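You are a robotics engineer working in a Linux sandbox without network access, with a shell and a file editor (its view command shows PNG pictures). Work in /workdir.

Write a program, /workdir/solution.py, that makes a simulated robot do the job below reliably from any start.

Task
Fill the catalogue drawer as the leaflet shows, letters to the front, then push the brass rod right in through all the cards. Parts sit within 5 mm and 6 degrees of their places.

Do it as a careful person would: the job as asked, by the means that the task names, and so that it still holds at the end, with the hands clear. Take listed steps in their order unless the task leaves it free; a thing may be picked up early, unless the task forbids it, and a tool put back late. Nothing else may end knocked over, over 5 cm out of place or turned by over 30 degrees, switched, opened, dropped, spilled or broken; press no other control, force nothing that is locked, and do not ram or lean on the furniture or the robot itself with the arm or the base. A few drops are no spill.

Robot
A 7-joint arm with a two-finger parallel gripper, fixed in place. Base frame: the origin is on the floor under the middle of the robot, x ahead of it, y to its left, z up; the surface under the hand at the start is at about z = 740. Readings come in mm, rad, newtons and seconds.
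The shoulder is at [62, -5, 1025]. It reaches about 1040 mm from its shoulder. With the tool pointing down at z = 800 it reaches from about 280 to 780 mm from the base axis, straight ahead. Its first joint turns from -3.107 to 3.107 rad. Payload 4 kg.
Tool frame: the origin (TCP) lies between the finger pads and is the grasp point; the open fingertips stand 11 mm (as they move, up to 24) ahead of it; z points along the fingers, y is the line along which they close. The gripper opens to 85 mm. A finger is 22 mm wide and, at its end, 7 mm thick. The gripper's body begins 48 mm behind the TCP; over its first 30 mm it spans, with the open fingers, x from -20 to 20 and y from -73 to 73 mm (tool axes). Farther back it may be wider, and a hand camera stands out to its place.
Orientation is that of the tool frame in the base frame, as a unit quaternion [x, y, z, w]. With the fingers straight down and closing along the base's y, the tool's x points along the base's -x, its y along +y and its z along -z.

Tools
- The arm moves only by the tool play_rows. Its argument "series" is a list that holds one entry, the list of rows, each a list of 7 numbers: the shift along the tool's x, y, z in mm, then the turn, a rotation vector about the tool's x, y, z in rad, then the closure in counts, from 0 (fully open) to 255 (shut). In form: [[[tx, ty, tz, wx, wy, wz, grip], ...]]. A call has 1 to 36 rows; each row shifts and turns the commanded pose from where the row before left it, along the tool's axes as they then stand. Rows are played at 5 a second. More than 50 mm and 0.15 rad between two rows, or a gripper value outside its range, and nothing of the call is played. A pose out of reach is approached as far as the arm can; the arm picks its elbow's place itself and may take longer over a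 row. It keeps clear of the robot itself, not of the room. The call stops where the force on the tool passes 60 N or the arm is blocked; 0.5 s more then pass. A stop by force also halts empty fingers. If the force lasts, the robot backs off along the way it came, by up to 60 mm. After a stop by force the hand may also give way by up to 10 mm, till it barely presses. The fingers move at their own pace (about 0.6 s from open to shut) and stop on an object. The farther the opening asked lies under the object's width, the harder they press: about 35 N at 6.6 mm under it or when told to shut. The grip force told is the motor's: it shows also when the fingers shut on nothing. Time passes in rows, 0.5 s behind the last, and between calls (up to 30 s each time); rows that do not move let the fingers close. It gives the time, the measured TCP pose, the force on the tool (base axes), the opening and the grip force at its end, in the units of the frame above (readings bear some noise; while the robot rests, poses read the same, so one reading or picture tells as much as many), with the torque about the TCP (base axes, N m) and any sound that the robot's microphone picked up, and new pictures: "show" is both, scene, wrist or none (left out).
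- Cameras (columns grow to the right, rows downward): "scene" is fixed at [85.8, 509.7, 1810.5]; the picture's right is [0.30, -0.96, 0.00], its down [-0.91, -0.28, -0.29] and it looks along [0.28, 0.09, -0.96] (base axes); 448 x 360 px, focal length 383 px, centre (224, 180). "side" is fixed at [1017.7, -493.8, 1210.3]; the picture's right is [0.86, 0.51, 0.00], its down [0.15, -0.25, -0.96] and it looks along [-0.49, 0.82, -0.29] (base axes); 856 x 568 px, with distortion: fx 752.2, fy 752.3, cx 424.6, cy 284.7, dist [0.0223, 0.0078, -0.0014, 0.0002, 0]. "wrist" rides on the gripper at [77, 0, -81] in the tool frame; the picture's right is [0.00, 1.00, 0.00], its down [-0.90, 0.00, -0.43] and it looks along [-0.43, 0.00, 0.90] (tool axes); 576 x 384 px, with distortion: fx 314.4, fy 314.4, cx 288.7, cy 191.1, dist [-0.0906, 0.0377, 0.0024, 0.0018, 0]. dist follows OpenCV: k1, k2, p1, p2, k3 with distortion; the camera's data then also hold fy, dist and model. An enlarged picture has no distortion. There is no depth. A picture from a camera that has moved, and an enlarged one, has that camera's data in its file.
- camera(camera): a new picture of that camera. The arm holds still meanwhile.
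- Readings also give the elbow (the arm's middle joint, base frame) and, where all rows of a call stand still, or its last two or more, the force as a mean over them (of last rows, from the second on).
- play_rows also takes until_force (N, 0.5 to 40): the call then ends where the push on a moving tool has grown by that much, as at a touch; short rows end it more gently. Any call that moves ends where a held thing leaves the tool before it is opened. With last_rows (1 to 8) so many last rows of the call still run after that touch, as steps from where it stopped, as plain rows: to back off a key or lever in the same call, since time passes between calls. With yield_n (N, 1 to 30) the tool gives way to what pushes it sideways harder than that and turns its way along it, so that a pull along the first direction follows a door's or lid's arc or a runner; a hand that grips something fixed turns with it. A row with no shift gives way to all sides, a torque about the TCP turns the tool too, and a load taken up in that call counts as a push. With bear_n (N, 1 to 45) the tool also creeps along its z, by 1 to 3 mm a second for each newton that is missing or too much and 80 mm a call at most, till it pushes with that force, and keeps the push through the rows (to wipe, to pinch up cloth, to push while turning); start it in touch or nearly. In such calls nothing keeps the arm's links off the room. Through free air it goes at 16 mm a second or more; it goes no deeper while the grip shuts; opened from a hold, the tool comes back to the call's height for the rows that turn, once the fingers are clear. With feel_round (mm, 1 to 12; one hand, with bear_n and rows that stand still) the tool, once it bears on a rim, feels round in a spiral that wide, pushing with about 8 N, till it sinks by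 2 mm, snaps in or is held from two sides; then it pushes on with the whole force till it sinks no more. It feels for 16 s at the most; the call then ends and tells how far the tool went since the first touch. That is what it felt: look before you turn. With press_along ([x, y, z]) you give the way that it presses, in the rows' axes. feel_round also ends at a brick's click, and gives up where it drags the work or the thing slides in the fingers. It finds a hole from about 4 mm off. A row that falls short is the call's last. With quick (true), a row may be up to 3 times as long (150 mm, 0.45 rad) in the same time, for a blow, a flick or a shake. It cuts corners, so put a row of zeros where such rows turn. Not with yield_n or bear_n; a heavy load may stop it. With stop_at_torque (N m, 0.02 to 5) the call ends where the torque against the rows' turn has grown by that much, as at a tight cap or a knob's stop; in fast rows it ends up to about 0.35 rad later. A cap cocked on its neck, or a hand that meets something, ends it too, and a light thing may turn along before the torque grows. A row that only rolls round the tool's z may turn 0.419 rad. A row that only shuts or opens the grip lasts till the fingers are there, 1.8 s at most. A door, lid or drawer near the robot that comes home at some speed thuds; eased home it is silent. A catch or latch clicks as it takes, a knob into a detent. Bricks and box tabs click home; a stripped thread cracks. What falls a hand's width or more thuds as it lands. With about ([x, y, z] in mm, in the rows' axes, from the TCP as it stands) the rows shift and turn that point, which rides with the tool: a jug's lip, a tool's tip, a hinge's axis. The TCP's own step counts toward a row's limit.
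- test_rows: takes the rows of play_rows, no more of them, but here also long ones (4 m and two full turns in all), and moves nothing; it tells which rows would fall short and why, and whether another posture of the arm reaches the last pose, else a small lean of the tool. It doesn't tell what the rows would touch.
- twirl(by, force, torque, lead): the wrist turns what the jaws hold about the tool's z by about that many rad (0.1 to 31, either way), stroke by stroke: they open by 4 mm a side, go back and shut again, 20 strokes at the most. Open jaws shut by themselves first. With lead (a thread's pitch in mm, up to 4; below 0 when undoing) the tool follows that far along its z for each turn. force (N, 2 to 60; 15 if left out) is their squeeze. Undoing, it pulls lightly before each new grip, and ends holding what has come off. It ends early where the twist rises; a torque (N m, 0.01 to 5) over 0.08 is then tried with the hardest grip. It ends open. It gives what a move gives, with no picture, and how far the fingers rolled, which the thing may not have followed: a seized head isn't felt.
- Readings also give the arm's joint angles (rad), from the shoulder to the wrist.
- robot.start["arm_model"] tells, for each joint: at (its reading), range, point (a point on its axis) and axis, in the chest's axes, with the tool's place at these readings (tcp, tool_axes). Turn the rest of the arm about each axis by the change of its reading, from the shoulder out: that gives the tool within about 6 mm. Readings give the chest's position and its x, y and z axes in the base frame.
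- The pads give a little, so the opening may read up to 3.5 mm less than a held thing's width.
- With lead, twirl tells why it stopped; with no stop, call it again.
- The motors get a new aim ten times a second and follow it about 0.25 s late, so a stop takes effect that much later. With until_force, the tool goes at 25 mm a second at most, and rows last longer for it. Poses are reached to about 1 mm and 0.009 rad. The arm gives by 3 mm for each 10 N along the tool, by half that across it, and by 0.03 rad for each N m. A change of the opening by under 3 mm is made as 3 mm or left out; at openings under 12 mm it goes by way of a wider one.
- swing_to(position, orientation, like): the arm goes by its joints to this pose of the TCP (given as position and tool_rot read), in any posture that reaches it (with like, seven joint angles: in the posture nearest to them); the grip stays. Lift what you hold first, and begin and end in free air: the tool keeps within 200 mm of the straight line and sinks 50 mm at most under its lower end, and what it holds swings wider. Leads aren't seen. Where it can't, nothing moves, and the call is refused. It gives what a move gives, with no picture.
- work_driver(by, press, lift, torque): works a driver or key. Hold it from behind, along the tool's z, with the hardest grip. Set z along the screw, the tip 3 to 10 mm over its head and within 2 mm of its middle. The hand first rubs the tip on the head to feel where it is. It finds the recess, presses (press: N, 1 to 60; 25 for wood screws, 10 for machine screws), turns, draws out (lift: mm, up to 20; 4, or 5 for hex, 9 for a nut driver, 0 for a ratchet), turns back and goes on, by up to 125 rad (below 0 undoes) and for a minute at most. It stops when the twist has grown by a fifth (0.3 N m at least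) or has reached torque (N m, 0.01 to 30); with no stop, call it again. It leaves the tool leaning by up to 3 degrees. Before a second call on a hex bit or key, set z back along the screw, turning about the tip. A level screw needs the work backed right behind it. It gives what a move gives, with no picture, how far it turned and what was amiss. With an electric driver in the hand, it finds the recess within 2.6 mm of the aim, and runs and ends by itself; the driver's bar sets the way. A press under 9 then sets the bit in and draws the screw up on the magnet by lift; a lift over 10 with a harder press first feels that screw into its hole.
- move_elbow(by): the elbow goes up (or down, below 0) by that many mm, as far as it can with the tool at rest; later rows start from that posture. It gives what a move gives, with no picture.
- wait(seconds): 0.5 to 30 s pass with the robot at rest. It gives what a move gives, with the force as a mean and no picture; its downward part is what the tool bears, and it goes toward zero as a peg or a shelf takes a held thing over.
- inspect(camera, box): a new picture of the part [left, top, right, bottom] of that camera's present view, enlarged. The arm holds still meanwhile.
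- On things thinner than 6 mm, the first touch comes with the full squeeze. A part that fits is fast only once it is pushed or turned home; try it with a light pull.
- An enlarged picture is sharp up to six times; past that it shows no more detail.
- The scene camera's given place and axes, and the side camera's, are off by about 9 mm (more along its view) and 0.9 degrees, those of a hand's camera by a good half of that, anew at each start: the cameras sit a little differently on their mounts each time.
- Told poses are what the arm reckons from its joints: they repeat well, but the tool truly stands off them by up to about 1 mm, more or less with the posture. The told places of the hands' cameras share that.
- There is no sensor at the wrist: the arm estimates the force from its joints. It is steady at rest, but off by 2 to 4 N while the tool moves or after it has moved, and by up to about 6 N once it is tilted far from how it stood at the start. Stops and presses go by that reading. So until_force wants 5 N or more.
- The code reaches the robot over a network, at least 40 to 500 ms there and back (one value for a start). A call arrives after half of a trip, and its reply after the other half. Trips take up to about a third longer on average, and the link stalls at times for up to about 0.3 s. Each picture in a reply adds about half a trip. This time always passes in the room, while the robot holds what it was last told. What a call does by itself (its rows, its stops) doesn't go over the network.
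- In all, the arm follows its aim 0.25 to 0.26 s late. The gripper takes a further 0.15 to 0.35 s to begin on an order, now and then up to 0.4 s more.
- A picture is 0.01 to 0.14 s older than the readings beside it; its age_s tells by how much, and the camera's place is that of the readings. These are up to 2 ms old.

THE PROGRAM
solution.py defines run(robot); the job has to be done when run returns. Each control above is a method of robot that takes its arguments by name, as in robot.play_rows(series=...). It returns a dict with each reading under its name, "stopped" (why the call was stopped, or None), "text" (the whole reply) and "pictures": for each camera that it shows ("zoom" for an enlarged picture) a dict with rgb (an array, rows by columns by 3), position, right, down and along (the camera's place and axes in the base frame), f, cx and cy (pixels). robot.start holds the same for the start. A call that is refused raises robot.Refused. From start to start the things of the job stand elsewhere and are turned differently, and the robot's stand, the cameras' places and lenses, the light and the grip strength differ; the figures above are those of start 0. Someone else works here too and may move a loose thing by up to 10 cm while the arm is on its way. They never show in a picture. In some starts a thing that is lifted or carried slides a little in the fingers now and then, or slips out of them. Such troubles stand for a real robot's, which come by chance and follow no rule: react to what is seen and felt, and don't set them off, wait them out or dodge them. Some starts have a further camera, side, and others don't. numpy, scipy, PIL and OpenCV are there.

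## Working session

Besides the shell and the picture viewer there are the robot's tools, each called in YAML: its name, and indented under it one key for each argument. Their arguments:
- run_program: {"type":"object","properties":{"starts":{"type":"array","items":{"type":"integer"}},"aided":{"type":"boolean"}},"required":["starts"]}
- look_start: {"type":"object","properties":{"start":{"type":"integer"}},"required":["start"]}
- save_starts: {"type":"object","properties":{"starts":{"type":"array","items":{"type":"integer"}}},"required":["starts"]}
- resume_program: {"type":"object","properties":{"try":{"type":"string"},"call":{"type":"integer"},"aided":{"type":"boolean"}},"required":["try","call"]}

Start 0 reads:
time: 0.0
position: [469.9, 272.7, 1021.0]
tool_rot: [0.0, 1.0, 0.0, 0.0]
wrist_force: [0.0, 0.0, 0.0]
torque: [0.0, 0.0, 0.0]
width: 85.3
grip_force: 0.1
joint angles: [0.412, 0.478, -0.281, 1.333, 0.131, 1.347, 2.45]
elbow: [237.9, 72.1, 1399.0]
chest position: [-0.1, 0.1, 1024.6]
chest axes: [[1.0, 0.0002, 0.0], [-0.0002, 1.0, 0.0], [0.0, 0.0, 1.0]]
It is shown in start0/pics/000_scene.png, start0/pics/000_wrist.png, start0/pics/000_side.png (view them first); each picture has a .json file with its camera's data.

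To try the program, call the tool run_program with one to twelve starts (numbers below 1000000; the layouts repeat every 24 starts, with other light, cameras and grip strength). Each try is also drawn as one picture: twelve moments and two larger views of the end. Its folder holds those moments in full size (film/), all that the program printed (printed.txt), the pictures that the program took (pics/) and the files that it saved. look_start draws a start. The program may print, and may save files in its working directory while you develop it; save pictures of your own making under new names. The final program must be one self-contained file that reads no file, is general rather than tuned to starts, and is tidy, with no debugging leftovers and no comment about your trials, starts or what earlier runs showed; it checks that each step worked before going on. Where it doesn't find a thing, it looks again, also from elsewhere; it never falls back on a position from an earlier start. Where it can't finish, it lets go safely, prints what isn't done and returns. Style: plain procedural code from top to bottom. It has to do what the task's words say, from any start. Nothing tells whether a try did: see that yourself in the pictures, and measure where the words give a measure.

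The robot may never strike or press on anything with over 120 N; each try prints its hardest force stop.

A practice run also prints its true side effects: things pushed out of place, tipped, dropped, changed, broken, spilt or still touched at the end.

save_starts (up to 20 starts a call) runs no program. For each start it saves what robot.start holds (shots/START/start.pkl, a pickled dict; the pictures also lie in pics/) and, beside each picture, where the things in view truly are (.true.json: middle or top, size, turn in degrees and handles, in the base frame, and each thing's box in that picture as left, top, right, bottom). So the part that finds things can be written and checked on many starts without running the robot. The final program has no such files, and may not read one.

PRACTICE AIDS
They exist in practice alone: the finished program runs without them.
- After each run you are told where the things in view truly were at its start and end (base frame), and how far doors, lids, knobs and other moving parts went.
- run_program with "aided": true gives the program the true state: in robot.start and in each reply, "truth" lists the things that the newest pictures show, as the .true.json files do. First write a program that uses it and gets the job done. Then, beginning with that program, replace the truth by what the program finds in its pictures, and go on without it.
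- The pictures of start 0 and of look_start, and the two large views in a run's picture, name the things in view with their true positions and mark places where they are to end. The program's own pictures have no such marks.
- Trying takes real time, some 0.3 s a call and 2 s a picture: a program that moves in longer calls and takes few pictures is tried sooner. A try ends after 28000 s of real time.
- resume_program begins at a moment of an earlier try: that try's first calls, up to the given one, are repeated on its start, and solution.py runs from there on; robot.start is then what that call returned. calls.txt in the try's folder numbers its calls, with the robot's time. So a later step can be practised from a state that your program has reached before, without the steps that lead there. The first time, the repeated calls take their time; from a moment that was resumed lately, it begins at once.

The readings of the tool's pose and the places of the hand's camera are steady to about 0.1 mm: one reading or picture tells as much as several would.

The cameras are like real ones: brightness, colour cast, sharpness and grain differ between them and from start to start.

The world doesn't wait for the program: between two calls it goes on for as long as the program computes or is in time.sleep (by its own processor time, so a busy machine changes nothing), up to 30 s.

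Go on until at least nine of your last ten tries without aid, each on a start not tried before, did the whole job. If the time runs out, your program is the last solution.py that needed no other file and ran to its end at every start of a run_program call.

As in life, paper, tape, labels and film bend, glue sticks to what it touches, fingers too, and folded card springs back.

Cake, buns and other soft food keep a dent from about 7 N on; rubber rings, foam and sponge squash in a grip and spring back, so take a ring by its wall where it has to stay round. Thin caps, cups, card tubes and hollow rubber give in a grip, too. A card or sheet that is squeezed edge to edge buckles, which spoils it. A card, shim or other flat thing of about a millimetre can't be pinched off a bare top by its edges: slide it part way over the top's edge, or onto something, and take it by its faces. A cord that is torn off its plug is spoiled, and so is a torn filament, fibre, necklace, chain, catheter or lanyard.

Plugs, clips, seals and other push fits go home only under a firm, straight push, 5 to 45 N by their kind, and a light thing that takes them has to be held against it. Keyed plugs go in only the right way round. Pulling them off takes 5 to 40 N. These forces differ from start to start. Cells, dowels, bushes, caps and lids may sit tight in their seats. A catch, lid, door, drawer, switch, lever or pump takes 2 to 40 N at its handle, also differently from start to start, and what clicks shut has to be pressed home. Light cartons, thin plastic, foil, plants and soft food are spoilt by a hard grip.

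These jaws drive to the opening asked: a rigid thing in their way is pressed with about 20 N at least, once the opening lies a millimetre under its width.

```bash
cd /workdir; ls -laR . | head -50; cat start0/pics/*.json
```

```text
.:
total 16
drwxr-xr-x  4 agent agent 4096 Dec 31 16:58 .
drwxr-xr-x 22 root  root  4096 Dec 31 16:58 ..
drwxr-xr-x  2 agent agent 4096 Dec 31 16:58 pics
drwxr-xr-x  3 agent agent 4096 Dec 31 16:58 start0

./pics:
total 8
drwxr-xr-x 2 agent agent 4096 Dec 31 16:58 .
drwxr-xr-x 4 agent agent 4096 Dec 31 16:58 ..

./start0:
total 12
drwxr-xr-x 3 agent agent 4096 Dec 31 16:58 .
drwxr-xr-x 4 agent agent 4096 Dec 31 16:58 ..
drwxr-xr-x 2 agent agent 4096 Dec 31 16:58 pics

./start0/pics:
total 1280
drwxr-xr-x 2 agent agent   4096 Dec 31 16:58 .
drwxr-xr-x 3 agent agent   4096 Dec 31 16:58 ..
-rw-r--r-- 1 agent agent    195 Jan  1  1970 000_scene.json
-rw-r--r-- 1 agent agent 269235 Jan  1  1970 000_scene.png
-rw-r--r-- 1 agent agent    274 Jan  1  1970 000_side.json
-rw-r--r-- 1 agent agent 665534 Jan  1  1970 000_side.png
-rw-r--r-- 1 agent agent    270 Jan  1  1970 000_wrist.json
-rw-r--r-- 1 agent agent 348228 Jan  1  1970 000_wrist.png
{"position": [85.8, 509.7, 1810.5], "right": [0.2964, -0.9551, 0.0], "down": [-0.9141, -0.2837, -0.2897], "along": [0.2766, 0.0859, -0.9571], "f": 383.1, "cx": 224.0, "cy": 180.0, "age_s": 0.044}{"position": [1017.7, -493.8, 1210.3], "right": [0.8603, 0.5097, 0.0], "down": [0.146, -0.2464, -0.9581], "along": [-0.4884, 0.8243, -0.2864], "f": 752.2, "cx": 424.6, "cy": 284.7, "fy": 752.3, "dist": [0.0223, 0.0078, -0.0014, 0.0002, 0], "model": "radial", "age_s": 0.045}{"position": [394.0, 272.0, 1102.6], "right": [0.0002, 1.0, 0.001], "down": [0.9025, -0.0006, 0.4305], "along": [0.4305, 0.0008, -0.9025], "f": 314.4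, "cx": 288.7, "cy": 191.1, "fy": 314.4, "dist": [-0.0906, 0.0377, 0.0024, 0.0018, 0], "model": "radial", "age_s": 0.034}
```

View /workdir/start0/pics/000_scene.png

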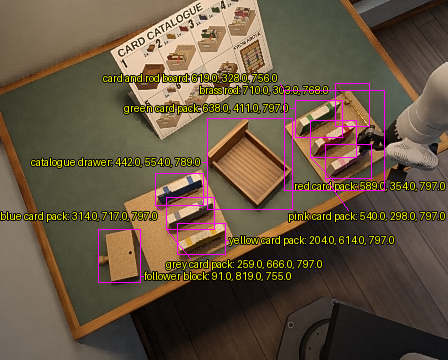

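View /workdir/start0/pics/000_wrist.png

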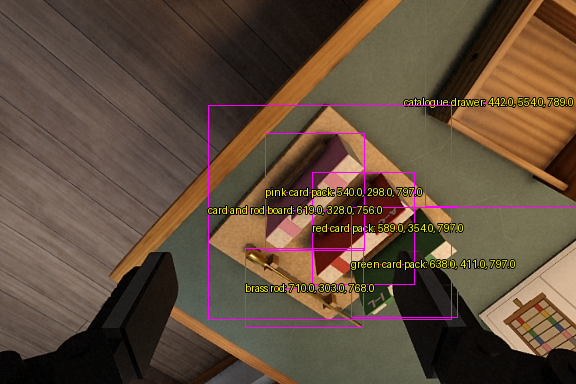

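View /workdir/start0/pics/000_side.png

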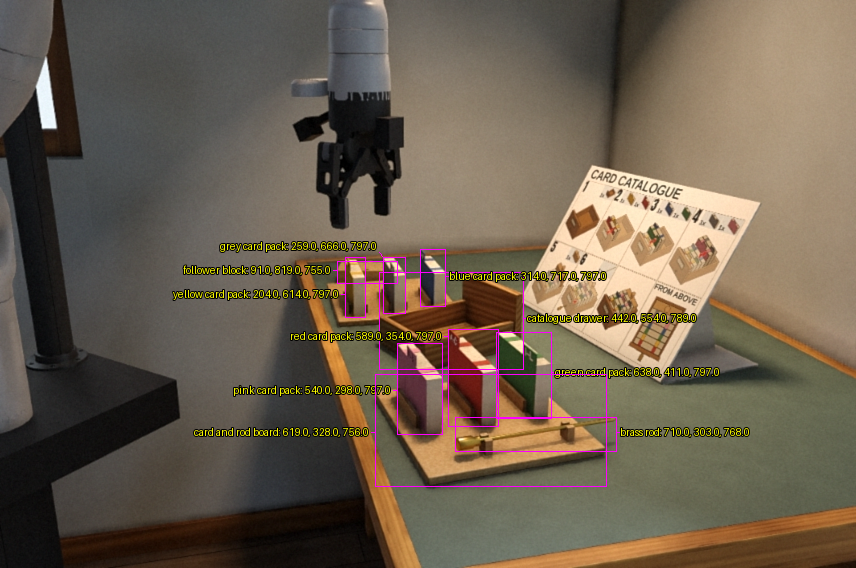

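save_starts:
  starts: [0,1,2,3,4,5,6,7,8,9,10,11]

```text
shots/0: start.pkl, pics/000_scene.true.json, pics/000_wrist.true.json, pics/000_side.true.json
shots/1: start.pkl, pics/000_scene.true.json, pics/000_wrist.true.json, pics/000_side.true.json
shots/2: start.pkl, pics/000_scene.true.json, pics/000_wrist.true.json, pics/000_side.true.json
shots/3: start.pkl, pics/000_scene.true.json, pics/000_wrist.true.json, pics/000_side.true.json
shots/4: start.pkl, pics/000_scene.true.json, pics/000_wrist.true.json, pics/000_side.true.json
shots/5: start.pkl, pics/000_scene.true.json, pics/000_wrist.true.json, pics/000_side.true.json
shots/6: start.pkl, pics/000_scene.true.json, pics/000_wrist.true.json, pics/000_side.true.json
shots/7: start.pkl, pics/000_scene.true.json, pics/000_wrist.true.json, pics/000_side.true.json
shots/8: start.pkl, pics/000_scene.true.json, pics/000_wrist.true.json, pics/000_side.true.json
shots/9: start.pkl, pics/000_scene.true.json, pics/000_wrist.true.json, pics/000_side.true.json
shots/10: start.pkl, pics/000_scene.true.json, pics/000_wrist.true.json, pics/000_side.true.json
shots/11: start.pkl, pics/000_scene.true.json, pics/000_wrist.true.json, pics/000_side.true.json
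```

```bash
cd /workdir; ls -R shots | head -40; for f in shots/0/pics/*true.json; do echo $f; cat $f; echo; done; nproc; free -g; python -c "import cv2,scipy,numpy;print(cv2.__version__,scipy.__version__,numpy.__version__)"; pip list 2>/dev/null
```

```text
shots:
0
1
10
11
2
3
4
5
6
7
8
9

shots/0:
pics
start.pkl

shots/0/pics:
000_scene.json
000_scene.png
000_scene.true.json
000_side.json
000_side.png
000_side.true.json
000_wrist.json
000_wrist.png
000_wrist.true.json

shots/1:
pics
start.pkl

shots/1/pics:
000_scene.json
000_scene.png
000_scene.true.json
000_side.json
000_side.png
000_side.true.json
shots/0/pics/000_scene.true.json
{"time_s": 0.0, "things": [{"name": "catalogue drawer", "centre": [442.0, 554.0, 789.0], "size": [151.0, 190.0, 98.0], "yaw": 154.0, "tilt": 0, "foot_top_z": [740.0, 838.0], "box": [207, 118, 292, 209]}, {"name": "red card pack", "centre": [589.0, 354.0, 797.0], "size": [125.0, 22.0, 91.0], "yaw": -41.0, "tilt": 0, "foot_top_z": [752.0, 843.0], "box": [310, 120, 356, 157]}, {"name": "yellow card pack", "centre": [204.0, 614.0, 797.0], "size": [125.0, 22.0, 91.0], "yaw": -47.0, "tilt": 0, "foot_top_z": [752.0, 843.0], "box": [177, 223, 225, 254]}, {"name": "green card pack", "centre": [638.0, 411.0, 797.0], "size": [125.0, 22.0, 91.0], "yaw": -41.0, "tilt": 0, "foot_top_z": [752.0, 843.0], "box": [295, 100, 342, 137]}, {"name": "blue card pack", "centre": [314.0, 717.0, 797.0], "size": [125.0, 22.0, 91.0], "yaw": -47.0, "tilt": 0, "foot_top_z": [752.0, 843.0], "box": [155, 173, 203, 205]}, {"name": "pink card pack", "centre": [540.0, 298.0, 797.0], "size": [125.0, 22.0, 91.0], "yaw": -41.0, "tilt": 0, "foot_top_z": [752.0, 843.0], "box": [325, 144, 371, 178]}, {"name": "grey card pack", "centre": [259.0, 666.0, 797.0], "size": [125.0, 22.0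, 91.0], "yaw": -47.0, "tilt": 0, "foot_top_z": [752.0, 843.0], "box": [166, 197, 214, 229]}, {"name": "follower block", "centre": [91.0, 819.0, 755.0], "size": [125.0, 30.0, 100.0], "yaw": 30.0, "tilt": 90, "foot_top_z": [740.0, 770.0], "box": [98, 229, 140, 282]}, {"name": "brass rod", "centre": [710.0, 303.0, 768.0], "size": [16.0, 16.0, 216.0], "yaw": -41.0, "tilt": 90, "foot_top_z": [759.0, 778.0], "box": [335, 83, 369, 126]}, {"name": "card and rod board", "centre": [619.0, 328.0, 756.0], "size": [240.0, 230.0, 32.0], "yaw": -41.0, "tilt": 0, "foot_top_z": [740.0, 772.0], "box": [284, 90, 384, 190]}]}
shots/0/pics/000_side.true.json
{"time_s": 0.0, "things": [{"name": "catalogue drawer", "centre": [442.0, 554.0, 789.0], "size": [151.0, 190.0, 98.0], "yaw": 154.0, "tilt": 0, "foot_top_z": [740.0, 838.0], "box": [379, 272, 523, 369]}, {"name": "red card pack", "centre": [589.0, 354.0, 797.0], "size": [125.0, 22.0, 91.0], "yaw": -41.0, "tilt": 0, "foot_top_z": [752.0, 843.0], "box": [448, 329, 498, 426]}, {"name": "yellow card pack", "centre": [204.0, 614.0, 797.0], "size": [125.0, 22.0, 91.0], "yaw": -47.0, "tilt": 0, "foot_top_z": [752.0, 843.0], "box": [345, 257, 365, 317]}, {"name": "green card pack", "centre": [638.0, 411.0, 797.0], "size": [125.0, 22.0, 91.0], "yaw": -41.0, "tilt": 0, "foot_top_z": [752.0, 843.0], "box": [496, 332, 551, 418]}, {"name": "blue card pack", "centre": [314.0, 717.0, 797.0], "size": [125.0, 22.0, 91.0], "yaw": -47.0, "tilt": 0, "foot_top_z": [752.0, 843.0], "box": [420, 249, 445, 306]}, {"name": "pink card pack", "centre": [540.0, 298.0, 797.0], "size": [125.0, 22.0, 91.0], "yaw": -41.0, "tilt": 0, "foot_top_z": [752.0, 843.0], "box": [397, 343, 442, 434]}, {"name": "grey card pack", "centre": [259.0, 666.0, 797.0], "size": [125.0, 22.0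, 91.0], "yaw": -47.0, "tilt": 0, "foot_top_z": [752.0, 843.0], "box": [383, 257, 405, 313]}, {"name": "follower block", "centre": [91.0, 819.0, 755.0], "size": [125.0, 30.0, 100.0], "yaw": 30.0, "tilt": 90, "foot_top_z": [740.0, 770.0], "box": [337, 261, 397, 283]}, {"name": "brass rod", "centre": [710.0, 303.0, 768.0], "size": [16.0, 16.0, 216.0], "yaw": -41.0, "tilt": 90, "foot_top_z": [759.0, 778.0], "box": [455, 417, 616, 451]}, {"name": "card and rod board", "centre": [619.0, 328.0, 756.0], "size": [240.0, 230.0, 32.0], "yaw": -41.0, "tilt": 0, "foot_top_z": [740.0, 772.0], "box": [375, 374, 606, 486]}]}
shots/0/pics/000_wrist.true.json
{"time_s": 0.0, "things": [{"name": "catalogue drawer", "centre": [442.0, 554.0, 789.0], "size": [151.0, 190.0, 98.0], "yaw": 154.0, "tilt": 0, "foot_top_z": [740.0, 838.0], "box": [425, -6, 583, 206]}, {"name": "red card pack", "centre": [589.0, 354.0, 797.0], "size": [125.0, 22.0, 91.0], "yaw": -41.0, "tilt": 0, "foot_top_z": [752.0, 843.0], "box": [312, 172, 414, 284]}, {"name": "yellow card pack", "centre": [204.0, 614.0, 797.0], "size": [125.0, 22.0, 91.0], "yaw": -47.0, "tilt": 0, "foot_top_z": [752.0, 843.0]}, {"name": "green card pack", "centre": [638.0, 411.0, 797.0], "size": [125.0, 22.0, 91.0], "yaw": -41.0, "tilt": 0, "foot_top_z": [752.0, 843.0], "box": [351, 207, 457, 317]}, {"name": "blue card pack", "centre": [314.0, 717.0, 797.0], "size": [125.0, 22.0, 91.0], "yaw": -47.0, "tilt": 0, "foot_top_z": [752.0, 843.0]}, {"name": "pink card pack", "centre": [540.0, 298.0, 797.0], "size": [125.0, 22.0, 91.0], "yaw": -41.0, "tilt": 0, "foot_top_z": [752.0, 843.0], "box": [265, 133, 364, 250]}, {"name": "grey card pack", "centre": [259.0, 666.0, 797.0], "size": [125.0, 22.0, 91.0], "yaw": -47.0, "tilt": 0, "foot_top_z": [752.0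, 843.0]}, {"name": "follower block", "centre": [91.0, 819.0, 755.0], "size": [125.0, 30.0, 100.0], "yaw": 30.0, "tilt": 90, "foot_top_z": [740.0, 770.0]}, {"name": "brass rod", "centre": [710.0, 303.0, 768.0], "size": [16.0, 16.0, 216.0], "yaw": -41.0, "tilt": 90, "foot_top_z": [759.0, 778.0], "box": [245, 248, 363, 327]}, {"name": "card and rod board", "centre": [619.0, 328.0, 756.0], "size": [240.0, 230.0, 32.0], "yaw": -41.0, "tilt": 0, "foot_top_z": [740.0, 772.0], "box": [208, 105, 451, 319]}]}
2
               total        used        free      shared  buff/cache   available
Mem:               3           0           3           0           0           3
Swap:              0           0           0
4.12.0 1.16.1 2.3.5
```

save_starts:
  starts: [12,13,14,15,16,17,18,19,20,21,22,23]

```text
shots/12: start.pkl, pics/000_scene.true.json, pics/000_wrist.true.json, pics/000_side.true.json
shots/13: start.pkl, pics/000_scene.true.json, pics/000_wrist.true.json, pics/000_side.true.json
shots/14: start.pkl, pics/000_scene.true.json, pics/000_wrist.true.json, pics/000_side.true.json
shots/15: start.pkl, pics/000_scene.true.json, pics/000_wrist.true.json, pics/000_side.true.json
shots/16: start.pkl, pics/000_scene.true.json, pics/000_wrist.true.json, pics/000_side.true.json
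shots/17: start.pkl, pics/000_scene.true.json, pics/000_wrist.true.json, pics/000_side.true.json
shots/18: start.pkl, pics/000_scene.true.json, pics/000_wrist.true.json, pics/000_side.true.json
shots/19: start.pkl, pics/000_scene.true.json, pics/000_wrist.true.json, pics/000_side.true.json
shots/20: start.pkl, pics/000_scene.true.json, pics/000_wrist.true.json, pics/000_side.true.json
shots/21: start.pkl, pics/000_scene.true.json, pics/000_wrist.true.json, pics/000_side.true.json
shots/22: start.pkl, pics/000_scene.true.json, pics/000_wrist.true.json, pics/000_side.true.json
shots/23: start.pkl, pics/000_scene.true.json, pics/000_wrist.true.json, pics/000_side.true.json
```

```bash
cd /workdir; cat > t0.py <<'E'
import pickle, json, numpy as np, glob
d=pickle.load(open('shots/0/start.pkl','rb'))
for k,v in d.items():
    if k=='pictures':
        for c,p in v.items(): print(c,{a:(b.shape if hasattr(b,'shape') and b.ndim>1 else b) for a,b in p.items()})
    else: print(k,v)
E
python t0.py
```

```text
stopped None
text time: 0.0
position: [469.9, 272.7, 1021.0]
tool_rot: [0.0, 1.0, 0.0, 0.0]
wrist_force: [0.0, 0.0, 0.0]
torque: [0.0, 0.0, 0.0]
width: 85.3
grip_force: 0.1
joint angles: [0.412, 0.478, -0.281, 1.333, 0.131, 1.347, 2.45]
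elbow: [237.9, 72.1, 1399.0]
chest position: [-0.1, 0.1, 1024.6]
chest axes: [[1.0, 0.0002, 0.0], [-0.0002, 1.0, 0.0], [0.0, 0.0, 1.0]]
time 0.0
position [469.9, 272.7, 1021.0]
tool_rot [0.0, 1.0, 0.0, 0.0]
wrist_force [0.0, 0.0, 0.0]
torque [0.0, 0.0, 0.0]
width 85.3
grip_force 0.1
joint angles [0.412, 0.478, -0.281, 1.333, 0.131, 1.347, 2.45]
elbow [237.9, 72.1, 1399.0]
chest position [-0.1, 0.1, 1024.6]
chest axes [[1.0, 0.0002, 0.0], [-0.0002, 1.0, 0.0], [0.0, 0.0, 1.0]]
scene {'position': array([  85.8,  509.7, 1810.5]), 'right': array([ 0.2964, -0.9551,  0.    ]), 'down': array([-0.9141, -0.2837, -0.2897]), 'along': array([ 0.2766,  0.0859, -0.9571]), 'f': 383.1, 'cx': 224.0, 'cy': 180.0, 'age_s': 0.044, 'rgb': (360, 448, 3)}
wrist {'position': array([ 394. ,  272. , 1102.6]), 'right': array([2.e-04, 1.e+00, 1.e-03]), 'down': array([ 9.025e-01, -6.000e-04,  4.305e-01]), 'along': array([ 4.305e-01,  8.000e-04, -9.025e-01]), 'f': 314.4, 'cx': 288.7, 'cy': 191.1, 'fy': 314.4, 'dist': array([-0.0906,  0.0377,  0.0024,  0.0018,  0.    ]), 'model': 'radial', 'age_s': 0.034, 'rgb': (384, 576, 3)}
side {'position': array([1017.7, -493.8, 1210.3]), 'right': array([0.8603, 0.5097, 0.    ]), 'down': array([ 0.146 , -0.2464, -0.9581]), 'along': array([-0.4884,  0.8243, -0.2864]), 'f': 752.2, 'cx': 424.6, 'cy': 284.7, 'fy': 752.3, 'dist': array([ 0.0223,  0.0078, -0.0014,  0.0002,  0.    ]), 'model': 'radial', 'age_s': 0.045, 'rgb': (568, 856, 3)}
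arm_model {'at': [0.4119, 0.4777, -0.28117, 1.33396, 0.13142, 1.34739, 2.44957], 'range': [[-3.05433, 3.05433], [-2.19911, 2.19911], [-3.05433, 3.05433], [0.03491, 2.53073], [-3.05433, 3.05433], [-2.04204, 2.04204], [-3.05433, 3.05433]], 'point': [[60.0, 0.0, -128.4], [62.1, -4.9, 0.0], [153.3, 28.0, 186.8], [238.1, 71.7, 374.5], [390.7, 206.4, 329.2], [470.1, 272.4, 305.8], [470.1, 272.6, 138.4]], 'axis': [[0.0, 0.0, 1.0], [-0.4003, 0.9164, 0.0], [-0.4213, -0.184, -0.8881], [-0.6104, 0.7818, 0.1276], [-0.7509, -0.6224, 0.221], [-0.6382, 0.7699, -0.0003], [-0.0006, -0.0001, 1.0]], 'slides': [False, False, False, False, False, False, False], 'tcp': [470.2, 272.6, -3.7], 'tool_axes': [[-1.0, -0.0002, -0.0006], [-0.0002, 1.0, 0.0001], [0.0006, 0.0001, -1.0]]}
```

```bash
cd /workdir; cat > t1.py <<'E'
import pickle, json, numpy as np, glob, cv2
ims=[]
for s in range(24):
    d=pickle.load(open(f'shots/{s}/start.pkl','rb'))
    t=json.load(open(f'shots/{s}/pics/000_scene.true.json'))['things']
    print(s,d['position'],d['tool_rot'],list(d['pictures']),d['pictures']['scene']['position'],d['chest position'], d['joint angles'])
    for x in t: print('    ',x['name'],x['centre'],x['size'],x['yaw'],x['tilt'],x['foot_top_z'])
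    im=d['pictures']['scene']['rgb'].copy()
    cv2.putText(im,str(s),(5,25),0,0.9,(255,255,0),2)
    ims.append(cv2.resize(im,(448,360)))
    print(im.shape)
for k in range(2):
    cv2.imwrite(f'pics/m{k}.png',np.vstack([np.hstack(ims[k*12+i*4:k*12+i*4+4]) for i in range(3)])[:,:,::-1])
E
python t1.py > t1.txt; head -130 t1.txt
```

```text
0 [469.9, 272.7, 1021.0] [0.0, 1.0, 0.0, 0.0] ['scene', 'wrist', 'side'] [  85.8  509.7 1810.5] [-0.1, 0.1, 1024.6] [0.412, 0.478, -0.281, 1.333, 0.131, 1.347, 2.45]
     catalogue drawer [442.0, 554.0, 789.0] [151.0, 190.0, 98.0] 154.0 0 [740.0, 838.0]
     red card pack [589.0, 354.0, 797.0] [125.0, 22.0, 91.0] -41.0 0 [752.0, 843.0]
     yellow card pack [204.0, 614.0, 797.0] [125.0, 22.0, 91.0] -47.0 0 [752.0, 843.0]
     green card pack [638.0, 411.0, 797.0] [125.0, 22.0, 91.0] -41.0 0 [752.0, 843.0]
     blue card pack [314.0, 717.0, 797.0] [125.0, 22.0, 91.0] -47.0 0 [752.0, 843.0]
     pink card pack [540.0, 298.0, 797.0] [125.0, 22.0, 91.0] -41.0 0 [752.0, 843.0]
     grey card pack [259.0, 666.0, 797.0] [125.0, 22.0, 91.0] -47.0 0 [752.0, 843.0]
     follower block [91.0, 819.0, 755.0] [125.0, 30.0, 100.0] 30.0 90 [740.0, 770.0]
     brass rod [710.0, 303.0, 768.0] [16.0, 16.0, 216.0] -41.0 90 [759.0, 778.0]
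     card and rod board [619.0, 328.0, 756.0] [240.0, 230.0, 32.0] -41.0 0 [740.0, 772.0]
(360, 448, 3)
1 [458.5, 33.3, 1088.8] [-0.002, 1.0, 0.002, -0.001] ['scene', 'wrist', 'side'] [ 251.6  310.7 1817.8] [-0.1, -0.2, 1024.8] [-0.766, 0.649, -1.576, 1.452, 0.649, 1.669, 2.409]
     catalogue drawer [499.0, 464.0, 789.0] [151.0, 190.0, 98.0] -63.0 0 [740.0, 838.0]
     red card pack [583.0, 225.0, 797.0] [125.0, 22.0, 91.0] -48.0 0 [752.0, 843.0]
     yellow card pack [223.0, 475.0, 797.0] [125.0, 22.0, 91.0] -45.0 0 [752.0, 843.0]
     green card pack [639.0, 275.0, 797.0] [125.0, 22.0, 91.0] -48.0 0 [752.0, 843.0]
     blue card pack [329.0, 581.0, 797.0] [125.0, 22.0, 91.0] -45.0 0 [752.0, 843.0]
     pink card pack [528.0, 175.0, 797.0] [125.0, 22.0, 91.0] -48.0 0 [752.0, 843.0]
     grey card pack [276.0, 528.0, 797.0] [125.0, 22.0, 91.0] -45.0 0 [752.0, 843.0]
     follower block [123.0, 668.0, 790.0] [125.0, 30.0, 100.0] -154.0 0 [740.0, 840.0]
     brass rod [698.0, 159.0, 768.0] [16.0, 16.0, 216.0] -48.0 90 [759.0, 778.0]
     card and rod board [610.0, 195.0, 756.0] [240.0, 230.0, 32.0] -48.0 0 [740.0, 772.0]
(360, 448, 3)
2 [86.1, 366.0, 1097.0] [0.0, 1.0, 0.0, 0.0] ['scene', 'wrist', 'side'] [  12.4  506.  1789.7] [0.0, 0.1, 1024.7] [1.471, 0.131, -0.03, 1.552, 0.003, 1.459, 1.642]
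     catalogue drawer [343.0, 583.0, 789.0] [151.0, 190.0, 98.0] -50.0 0 [740.0, 838.0]
     red card pack [403.0, 320.0, 797.0] [125.0, 22.0, 91.0] -45.0 0 [752.0, 843.0]
     yellow card pack [20.0, 587.0, 797.0] [125.0, 22.0, 91.0] -56.0 0 [752.0, 843.0]
     green card pack [456.0, 373.0, 797.0] [125.0, 22.0, 91.0] -45.0 0 [752.0, 843.0]
     blue card pack [144.0, 671.0, 797.0] [125.0, 22.0, 91.0] -56.0 0 [752.0, 843.0]
     pink card pack [350.0, 267.0, 797.0] [125.0, 22.0, 91.0] -45.0 0 [752.0, 843.0]
     grey card pack [82.0, 629.0, 797.0] [125.0, 22.0, 91.0] -56.0 0 [752.0, 843.0]
     follower block [68.0, 800.0, 802.0] [125.0, 30.0, 100.0] -11.0 0 [752.0, 852.0]
     brass rod [520.0, 259.0, 768.0] [16.0, 16.0, 216.0] -45.0 90 [759.0, 778.0]
(360, 448, 3)
3 [131.4, 425.3, 1021.9] [0.0, 1.0, 0.0, 0.0] ['scene', 'wrist', 'side'] [ 139.3  500.1 1765.5] [0.1, 0.1, 1024.7] [1.393, 0.318, -0.012, 1.555, 0.003, 1.271, 1.737]
     catalogue drawer [429.0, 578.0, 789.0] [151.0, 190.0, 98.0] -48.0 0 [740.0, 838.0]
     red card pack [471.0, 312.0, 797.0] [125.0, 22.0, 91.0] -33.0 0 [752.0, 843.0]
     yellow card pack [111.0, 571.0, 797.0] [125.0, 22.0, 91.0] -45.0 0 [752.0, 843.0]
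     green card pack [511.0, 375.0, 797.0] [125.0, 22.0, 91.0] -33.0 0 [752.0, 843.0]
     blue card pack [217.0, 676.0, 797.0] [125.0, 22.0, 91.0] -45.0 0 [752.0, 843.0]
     pink card pack [430.0, 249.0, 797.0] [125.0, 22.0, 91.0] -33.0 0 [752.0, 843.0]
     grey card pack [164.0, 624.0, 797.0] [125.0, 22.0, 91.0] -45.0 0 [752.0, 843.0]
     follower block [135.0, 756.0, 802.0] [125.0, 30.0, 100.0] -151.0 0 [752.0, 852.0]
     brass rod [598.0, 278.0, 768.0] [16.0, 16.0, 216.0] -33.0 90 [759.0, 778.0]
     card board [136.0, 652.0, 755.0] [240.0, 230.0, 30.0] -45.0 0 [740.0, 770.0]
(360, 448, 3)
4 [458.6, 67.0, 1021.6] [0.0, 1.0, 0.001, 0.001] ['scene', 'wrist', 'side'] [ 320.3  131.  1786.9] [-0.1, -0.0, 1024.7] [-0.553, 0.435, -1.044, 1.62, 0.386, 1.311, 2.592]
     catalogue drawer [431.0, 453.0, 789.0] [151.0, 190.0, 98.0] -17.0 0 [740.0, 838.0]
     red card pack [515.0, 210.0, 797.0] [125.0, 22.0, 91.0] -42.0 0 [752.0, 843.0]
     yellow card pack [143.0, 485.0, 797.0] [125.0, 22.0, 91.0] -44.0 0 [752.0, 843.0]
     green card pack [565.0, 266.0, 797.0] [125.0, 22.0, 91.0] -42.0 0 [752.0, 843.0]
     blue card pack [247.0, 593.0, 797.0] [125.0, 22.0, 91.0] -44.0 0 [752.0, 843.0]
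     pink card pack [465.0, 155.0, 797.0] [125.0, 22.0, 91.0] -42.0 0 [752.0, 843.0]
     grey card pack [195.0, 539.0, 797.0] [125.0, 22.0, 91.0] -44.0 0 [752.0, 843.0]
     follower block [69.0, 594.0, 802.0] [125.0, 30.0, 100.0] -158.0 0 [752.0, 852.0]
     brass rod [635.0, 156.0, 768.0] [16.0, 16.0, 216.0] -42.0 90 [759.0, 778.0]
     card and rod board [545.0, 184.0, 756.0] [240.0, 230.0, 32.0] -42.0 0 [740.0, 772.0]
(360, 448, 3)
5 [434.8, 147.3, 1075.2] [0.0, 1.0, 0.0, -0.001] ['scene', 'wrist', 'side'] [ 229.3  263.5 1823.5] [0.1, 0.1, 1024.7] [-0.372, 0.408, -1.103, 1.484, 0.363, 1.475, 2.407]
     catalogue drawer [461.0, 462.0, 789.0] [151.0, 190.0, 98.0] -38.0 0 [740.0, 838.0]
     red card pack [507.0, 208.0, 797.0] [125.0, 22.0, 91.0] -42.0 0 [752.0, 843.0]
     yellow card pack [132.0, 485.0, 797.0] [125.0, 22.0, 91.0] -57.0 0 [752.0, 843.0]
     green card pack [557.0, 264.0, 797.0] [125.0, 22.0, 91.0] -42.0 0 [752.0, 843.0]
     blue card pack [258.0, 566.0, 797.0] [125.0, 22.0, 91.0] -57.0 0 [752.0, 843.0]
     pink card pack [457.0, 151.0, 797.0] [125.0, 22.0, 91.0] -42.0 0 [752.0, 843.0]
     grey card pack [195.0, 526.0, 797.0] [125.0, 22.0, 91.0] -57.0 0 [752.0, 843.0]
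     follower block [110.0, 728.0, 790.0] [125.0, 30.0, 100.0] 79.0 0 [740.0, 840.0]
     brass rod [628.0, 154.0, 768.0] [16.0, 16.0, 216.0] -42.0 90 [759.0, 778.0]
     card and rod board [537.0, 181.0, 756.0] [240.0, 230.0, 32.0] -42.0 0 [740.0, 772.0]
(360, 448, 3)
6 [-113.7, 452.0, 1031.2] [0.0, 1.0, 0.0, 0.0] ['scene', 'wrist', 'side'] [ 164.1  169.3 1755.9] [0.1, -0.0, 1024.8] [1.616, 0.489, -0.527, 1.333, 0.243, 1.382, 1.005]
     catalogue drawer [345.0, 427.0, 789.0] [151.0, 190.0, 98.0] -45.0 0 [740.0, 838.0]
     red card pack [438.0, 231.0, 797.0] [125.0, 22.0, 91.0] -34.0 0 [752.0, 843.0]
     yellow card pack [50.0, 476.0, 797.0] [125.0, 22.0, 91.0] -46.0 0 [752.0, 843.0]
     green card pack [480.0, 293.0, 797.0] [125.0, 22.0, 91.0] -34.0 0 [752.0, 843.0]
     blue card pack [157.0, 581.0, 797.0] [125.0, 22.0, 91.0] -46.0 0 [752.0, 843.0]
     pink card pack [396.0, 168.0, 797.0] [125.0, 22.0, 91.0] -34.0 0 [752.0, 843.0]
     grey card pack [103.0, 528.0, 797.0] [125.0, 22.0, 91.0] -46.0 0 [752.0, 843.0]
     follower block [-38.0, 529.0, 802.0] [125.0, 30.0, 100.0] 39.0 0 [752.0, 852.0]
     brass rod [565.0, 194.0, 768.0] [16.0, 16.0, 216.0] -34.0 90 [759.0, 778.0]
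     card board [76.0, 557.0, 755.0] [240.0, 230.0, 30.0] -46.0 0 [740.0, 770.0]
(360, 448, 3)
7 [162.0, 339.6, 1093.3] [0.0, 1.0, 0.0, 0.0] ['scene', 'wrist', 'side'] [ 326.1  306.4 1799.1] [-0.0, -0.1, 1024.9] [1.271, 0.101, -0.005, 1.597, 0.0, 1.442, 1.866]
     catalogue drawer [537.0, 457.0, 789.0] [151.0, 190.0, 98.0] -61.0 0 [740.0, 838.0]
     red card pack [575.0, 212.0, 797.0] [125.0, 22.0, 91.0] -44.0 0 [752.0, 843.0]
     yellow card pack [207.0, 462.0, 797.0] [125.0, 22.0, 91.0] -44.0 0 [752.0, 843.0]
     green card pack [627.0, 266.0, 797.0] [125.0, 22.0, 91.0] -44.0 0 [752.0, 843.0]
     blue card pack [311.0, 570.0, 797.0] [125.0, 22.0, 91.0] -44.0 0 [752.0, 843.0]
     pink card pack [522.0, 158.0, 797.0] [125.0, 22.0, 91.0] -44.0 0 [752.0, 843.0]
     grey card pack [259.0, 516.0, 797.0] [125.0, 22.0, 91.0] -44.0 0 [752.0, 843.0]
     follower block [128.0, 597.0, 802.0] [125.0, 30.0, 100.0] -146.0 0 [752.0, 852.0]
     brass rod [693.0, 153.0, 768.0] [16.0, 16.0, 216.0] -44.0 90 [759.0, 778.0]
     card board [230.0, 543.0, 755.0] [240.0, 230.0, 30.0] -44.0 0 [740.0, 770.0]
(360, 448, 3)
8 [199.1, 319.3, 1095.4] [0.0, 1.0, 0.0, 0.0] ['scene', 'wrist', 'side'] [ 433.9  312.5 1804.1] [0.0, -0.1, 1024.8] [1.152, 0.087, -0.005, 1.609, 0.0, 1.447, 1.984]
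     catalogue drawer [428.0, 372.0, 789.0] [151.0, 190.0, 98.0] -124.0 0 [740.0, 838.0]
     red card pack [519.0, 142.0, 797.0] [125.0, 22.0, 91.0] -49.0 0 [752.0, 843.0]
     yellow card pack [152.0, 404.0, 797.0] [125.0, 22.0, 91.0] -45.0 0 [752.0, 843.0]
     green card pack [576.0, 192.0, 797.0] [125.0, 22.0, 91.0] -49.0 0 [752.0, 843.0]
     blue card pack [258.0, 510.0, 797.0] [125.0, 22.0, 91.0] -45.0 0 [752.0, 843.0]
     pink card pack [462.0, 93.0, 797.0] [125.0, 22.0, 91.0] -49.0 0 [752.0, 843.0]
     grey card pack [205.0, 457.0, 797.0] [125.0, 22.0, 91.0] -45.0 0 [752.0, 843.0]
     follower block [192.0, 622.0, 802.0] [125.0, 30.0, 100.0] 21.0 0 [752.0, 852.0]
     brass rod [632.0, 74.0, 768.0] [16.0, 16.0, 216.0] -49.0 90 [759.0, 778.0]
     card board [177.0, 485.0, 755.0] [240.0, 230.0, 30.0] -45.0 0 [740.0, 770.0]
(360, 448, 3)
9 [6.3, 376.9, 1096.4] [-0.001, 1.0, 0.001, 0.0] ['scene', 'wrist', 'side'] [ 231.4  268.6 1836.1] [0.1, 0.1, 1024.7] [1.698, 0.162, -0.014, 1.518, 0.003, 1.461, 1.431]
     catalogue drawer [395.0, 503.0, 789.0] [151.0, 190.0, 98.0] -21.0 0 [740.0, 838.0]
     red card pack [479.0, 247.0, 797.0] [125.0, 22.0, 91.0] -44.0 0 [752.0, 843.0]
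     yellow card pack [113.0, 517.0, 797.0] [125.0, 22.0, 91.0] -38.0 0 [752.0, 843.0]
     green card pack [531.0, 302.0, 797.0] [125.0, 22.0, 91.0] -44.0 0 [752.0, 843.0]
     blue card pack [206.0, 635.0, 797.0] [125.0, 22.0, 91.0] -38.0 0 [752.0, 843.0]
     pink card pack [427.0, 193.0, 797.0] [125.0, 22.0, 91.0] -44.0 0 [752.0, 843.0]
     grey card pack [159.0, 576.0, 797.0] [125.0, 22.0, 91.0] -38.0 0 [752.0, 843.0]
     follower block [-93.0, 635.0, 755.0] [125.0, 30.0, 100.0] 80.0 90 [740.0, 770.0]
     brass rod [598.0, 190.0, 768.0] [16.0, 16.0, 216.0] -44.0 90 [759.0, 778.0]
     card board [128.0, 601.0, 755.0] [240.0, 230.0, 30.0] -38.0 0 [740.0, 770.0]
(360, 448, 3)
10 [229.5, 358.9, 1000.0] [0.0, 1.0, 0.0, 0.0] ['scene', 'wrist', 'side'] [ 422.7  251.2 1811. ] [-0.1, 0.1, 1025.0] [1.096, 0.26, -0.037, 1.71, 0.01, 1.173, 2.004]
     catalogue drawer [715.0, 103.0, 789.0] [151.0, 190.0, 98.0] -95.0 0 [740.0, 838.0]
     red card pack [552.0, -84.0, 797.0] [125.0, 22.0, 91.0] -87.0 0 [752.0, 843.0]
     yellow card pack [479.0, 327.0, 797.0] [125.0, 22.0, 91.0] -86.0 0 [752.0, 843.0]
     green card pack [627.0, -80.0, 797.0] [125.0, 22.0, 91.0] -87.0 0 [752.0, 843.0]
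     blue card pack [628.0, 339.0, 797.0] [125.0, 22.0, 91.0] -86.0 0 [752.0, 843.0]
     pink card pack [478.0, -88.0, 797.0] [125.0, 22.0, 91.0] -87.0 0 [752.0, 843.0]
     grey card pack [554.0, 333.0, 797.0] [125.0, 22.0, 91.0] -86.0 0 [752.0, 843.0]
     follower block [486.0, 487.0, 802.0] [125.0, 30.0, 100.0] 131.0 0 [752.0, 852.0]
     brass rod [599.0, -207.0, 768.0] [16.0, 16.0, 216.0] -87.0 90 [759.0, 778.0]
     card board [551.0, 373.0, 755.0] [240.0, 230.0, 30.0] -86.0 0 [740.0, 770.0]
```

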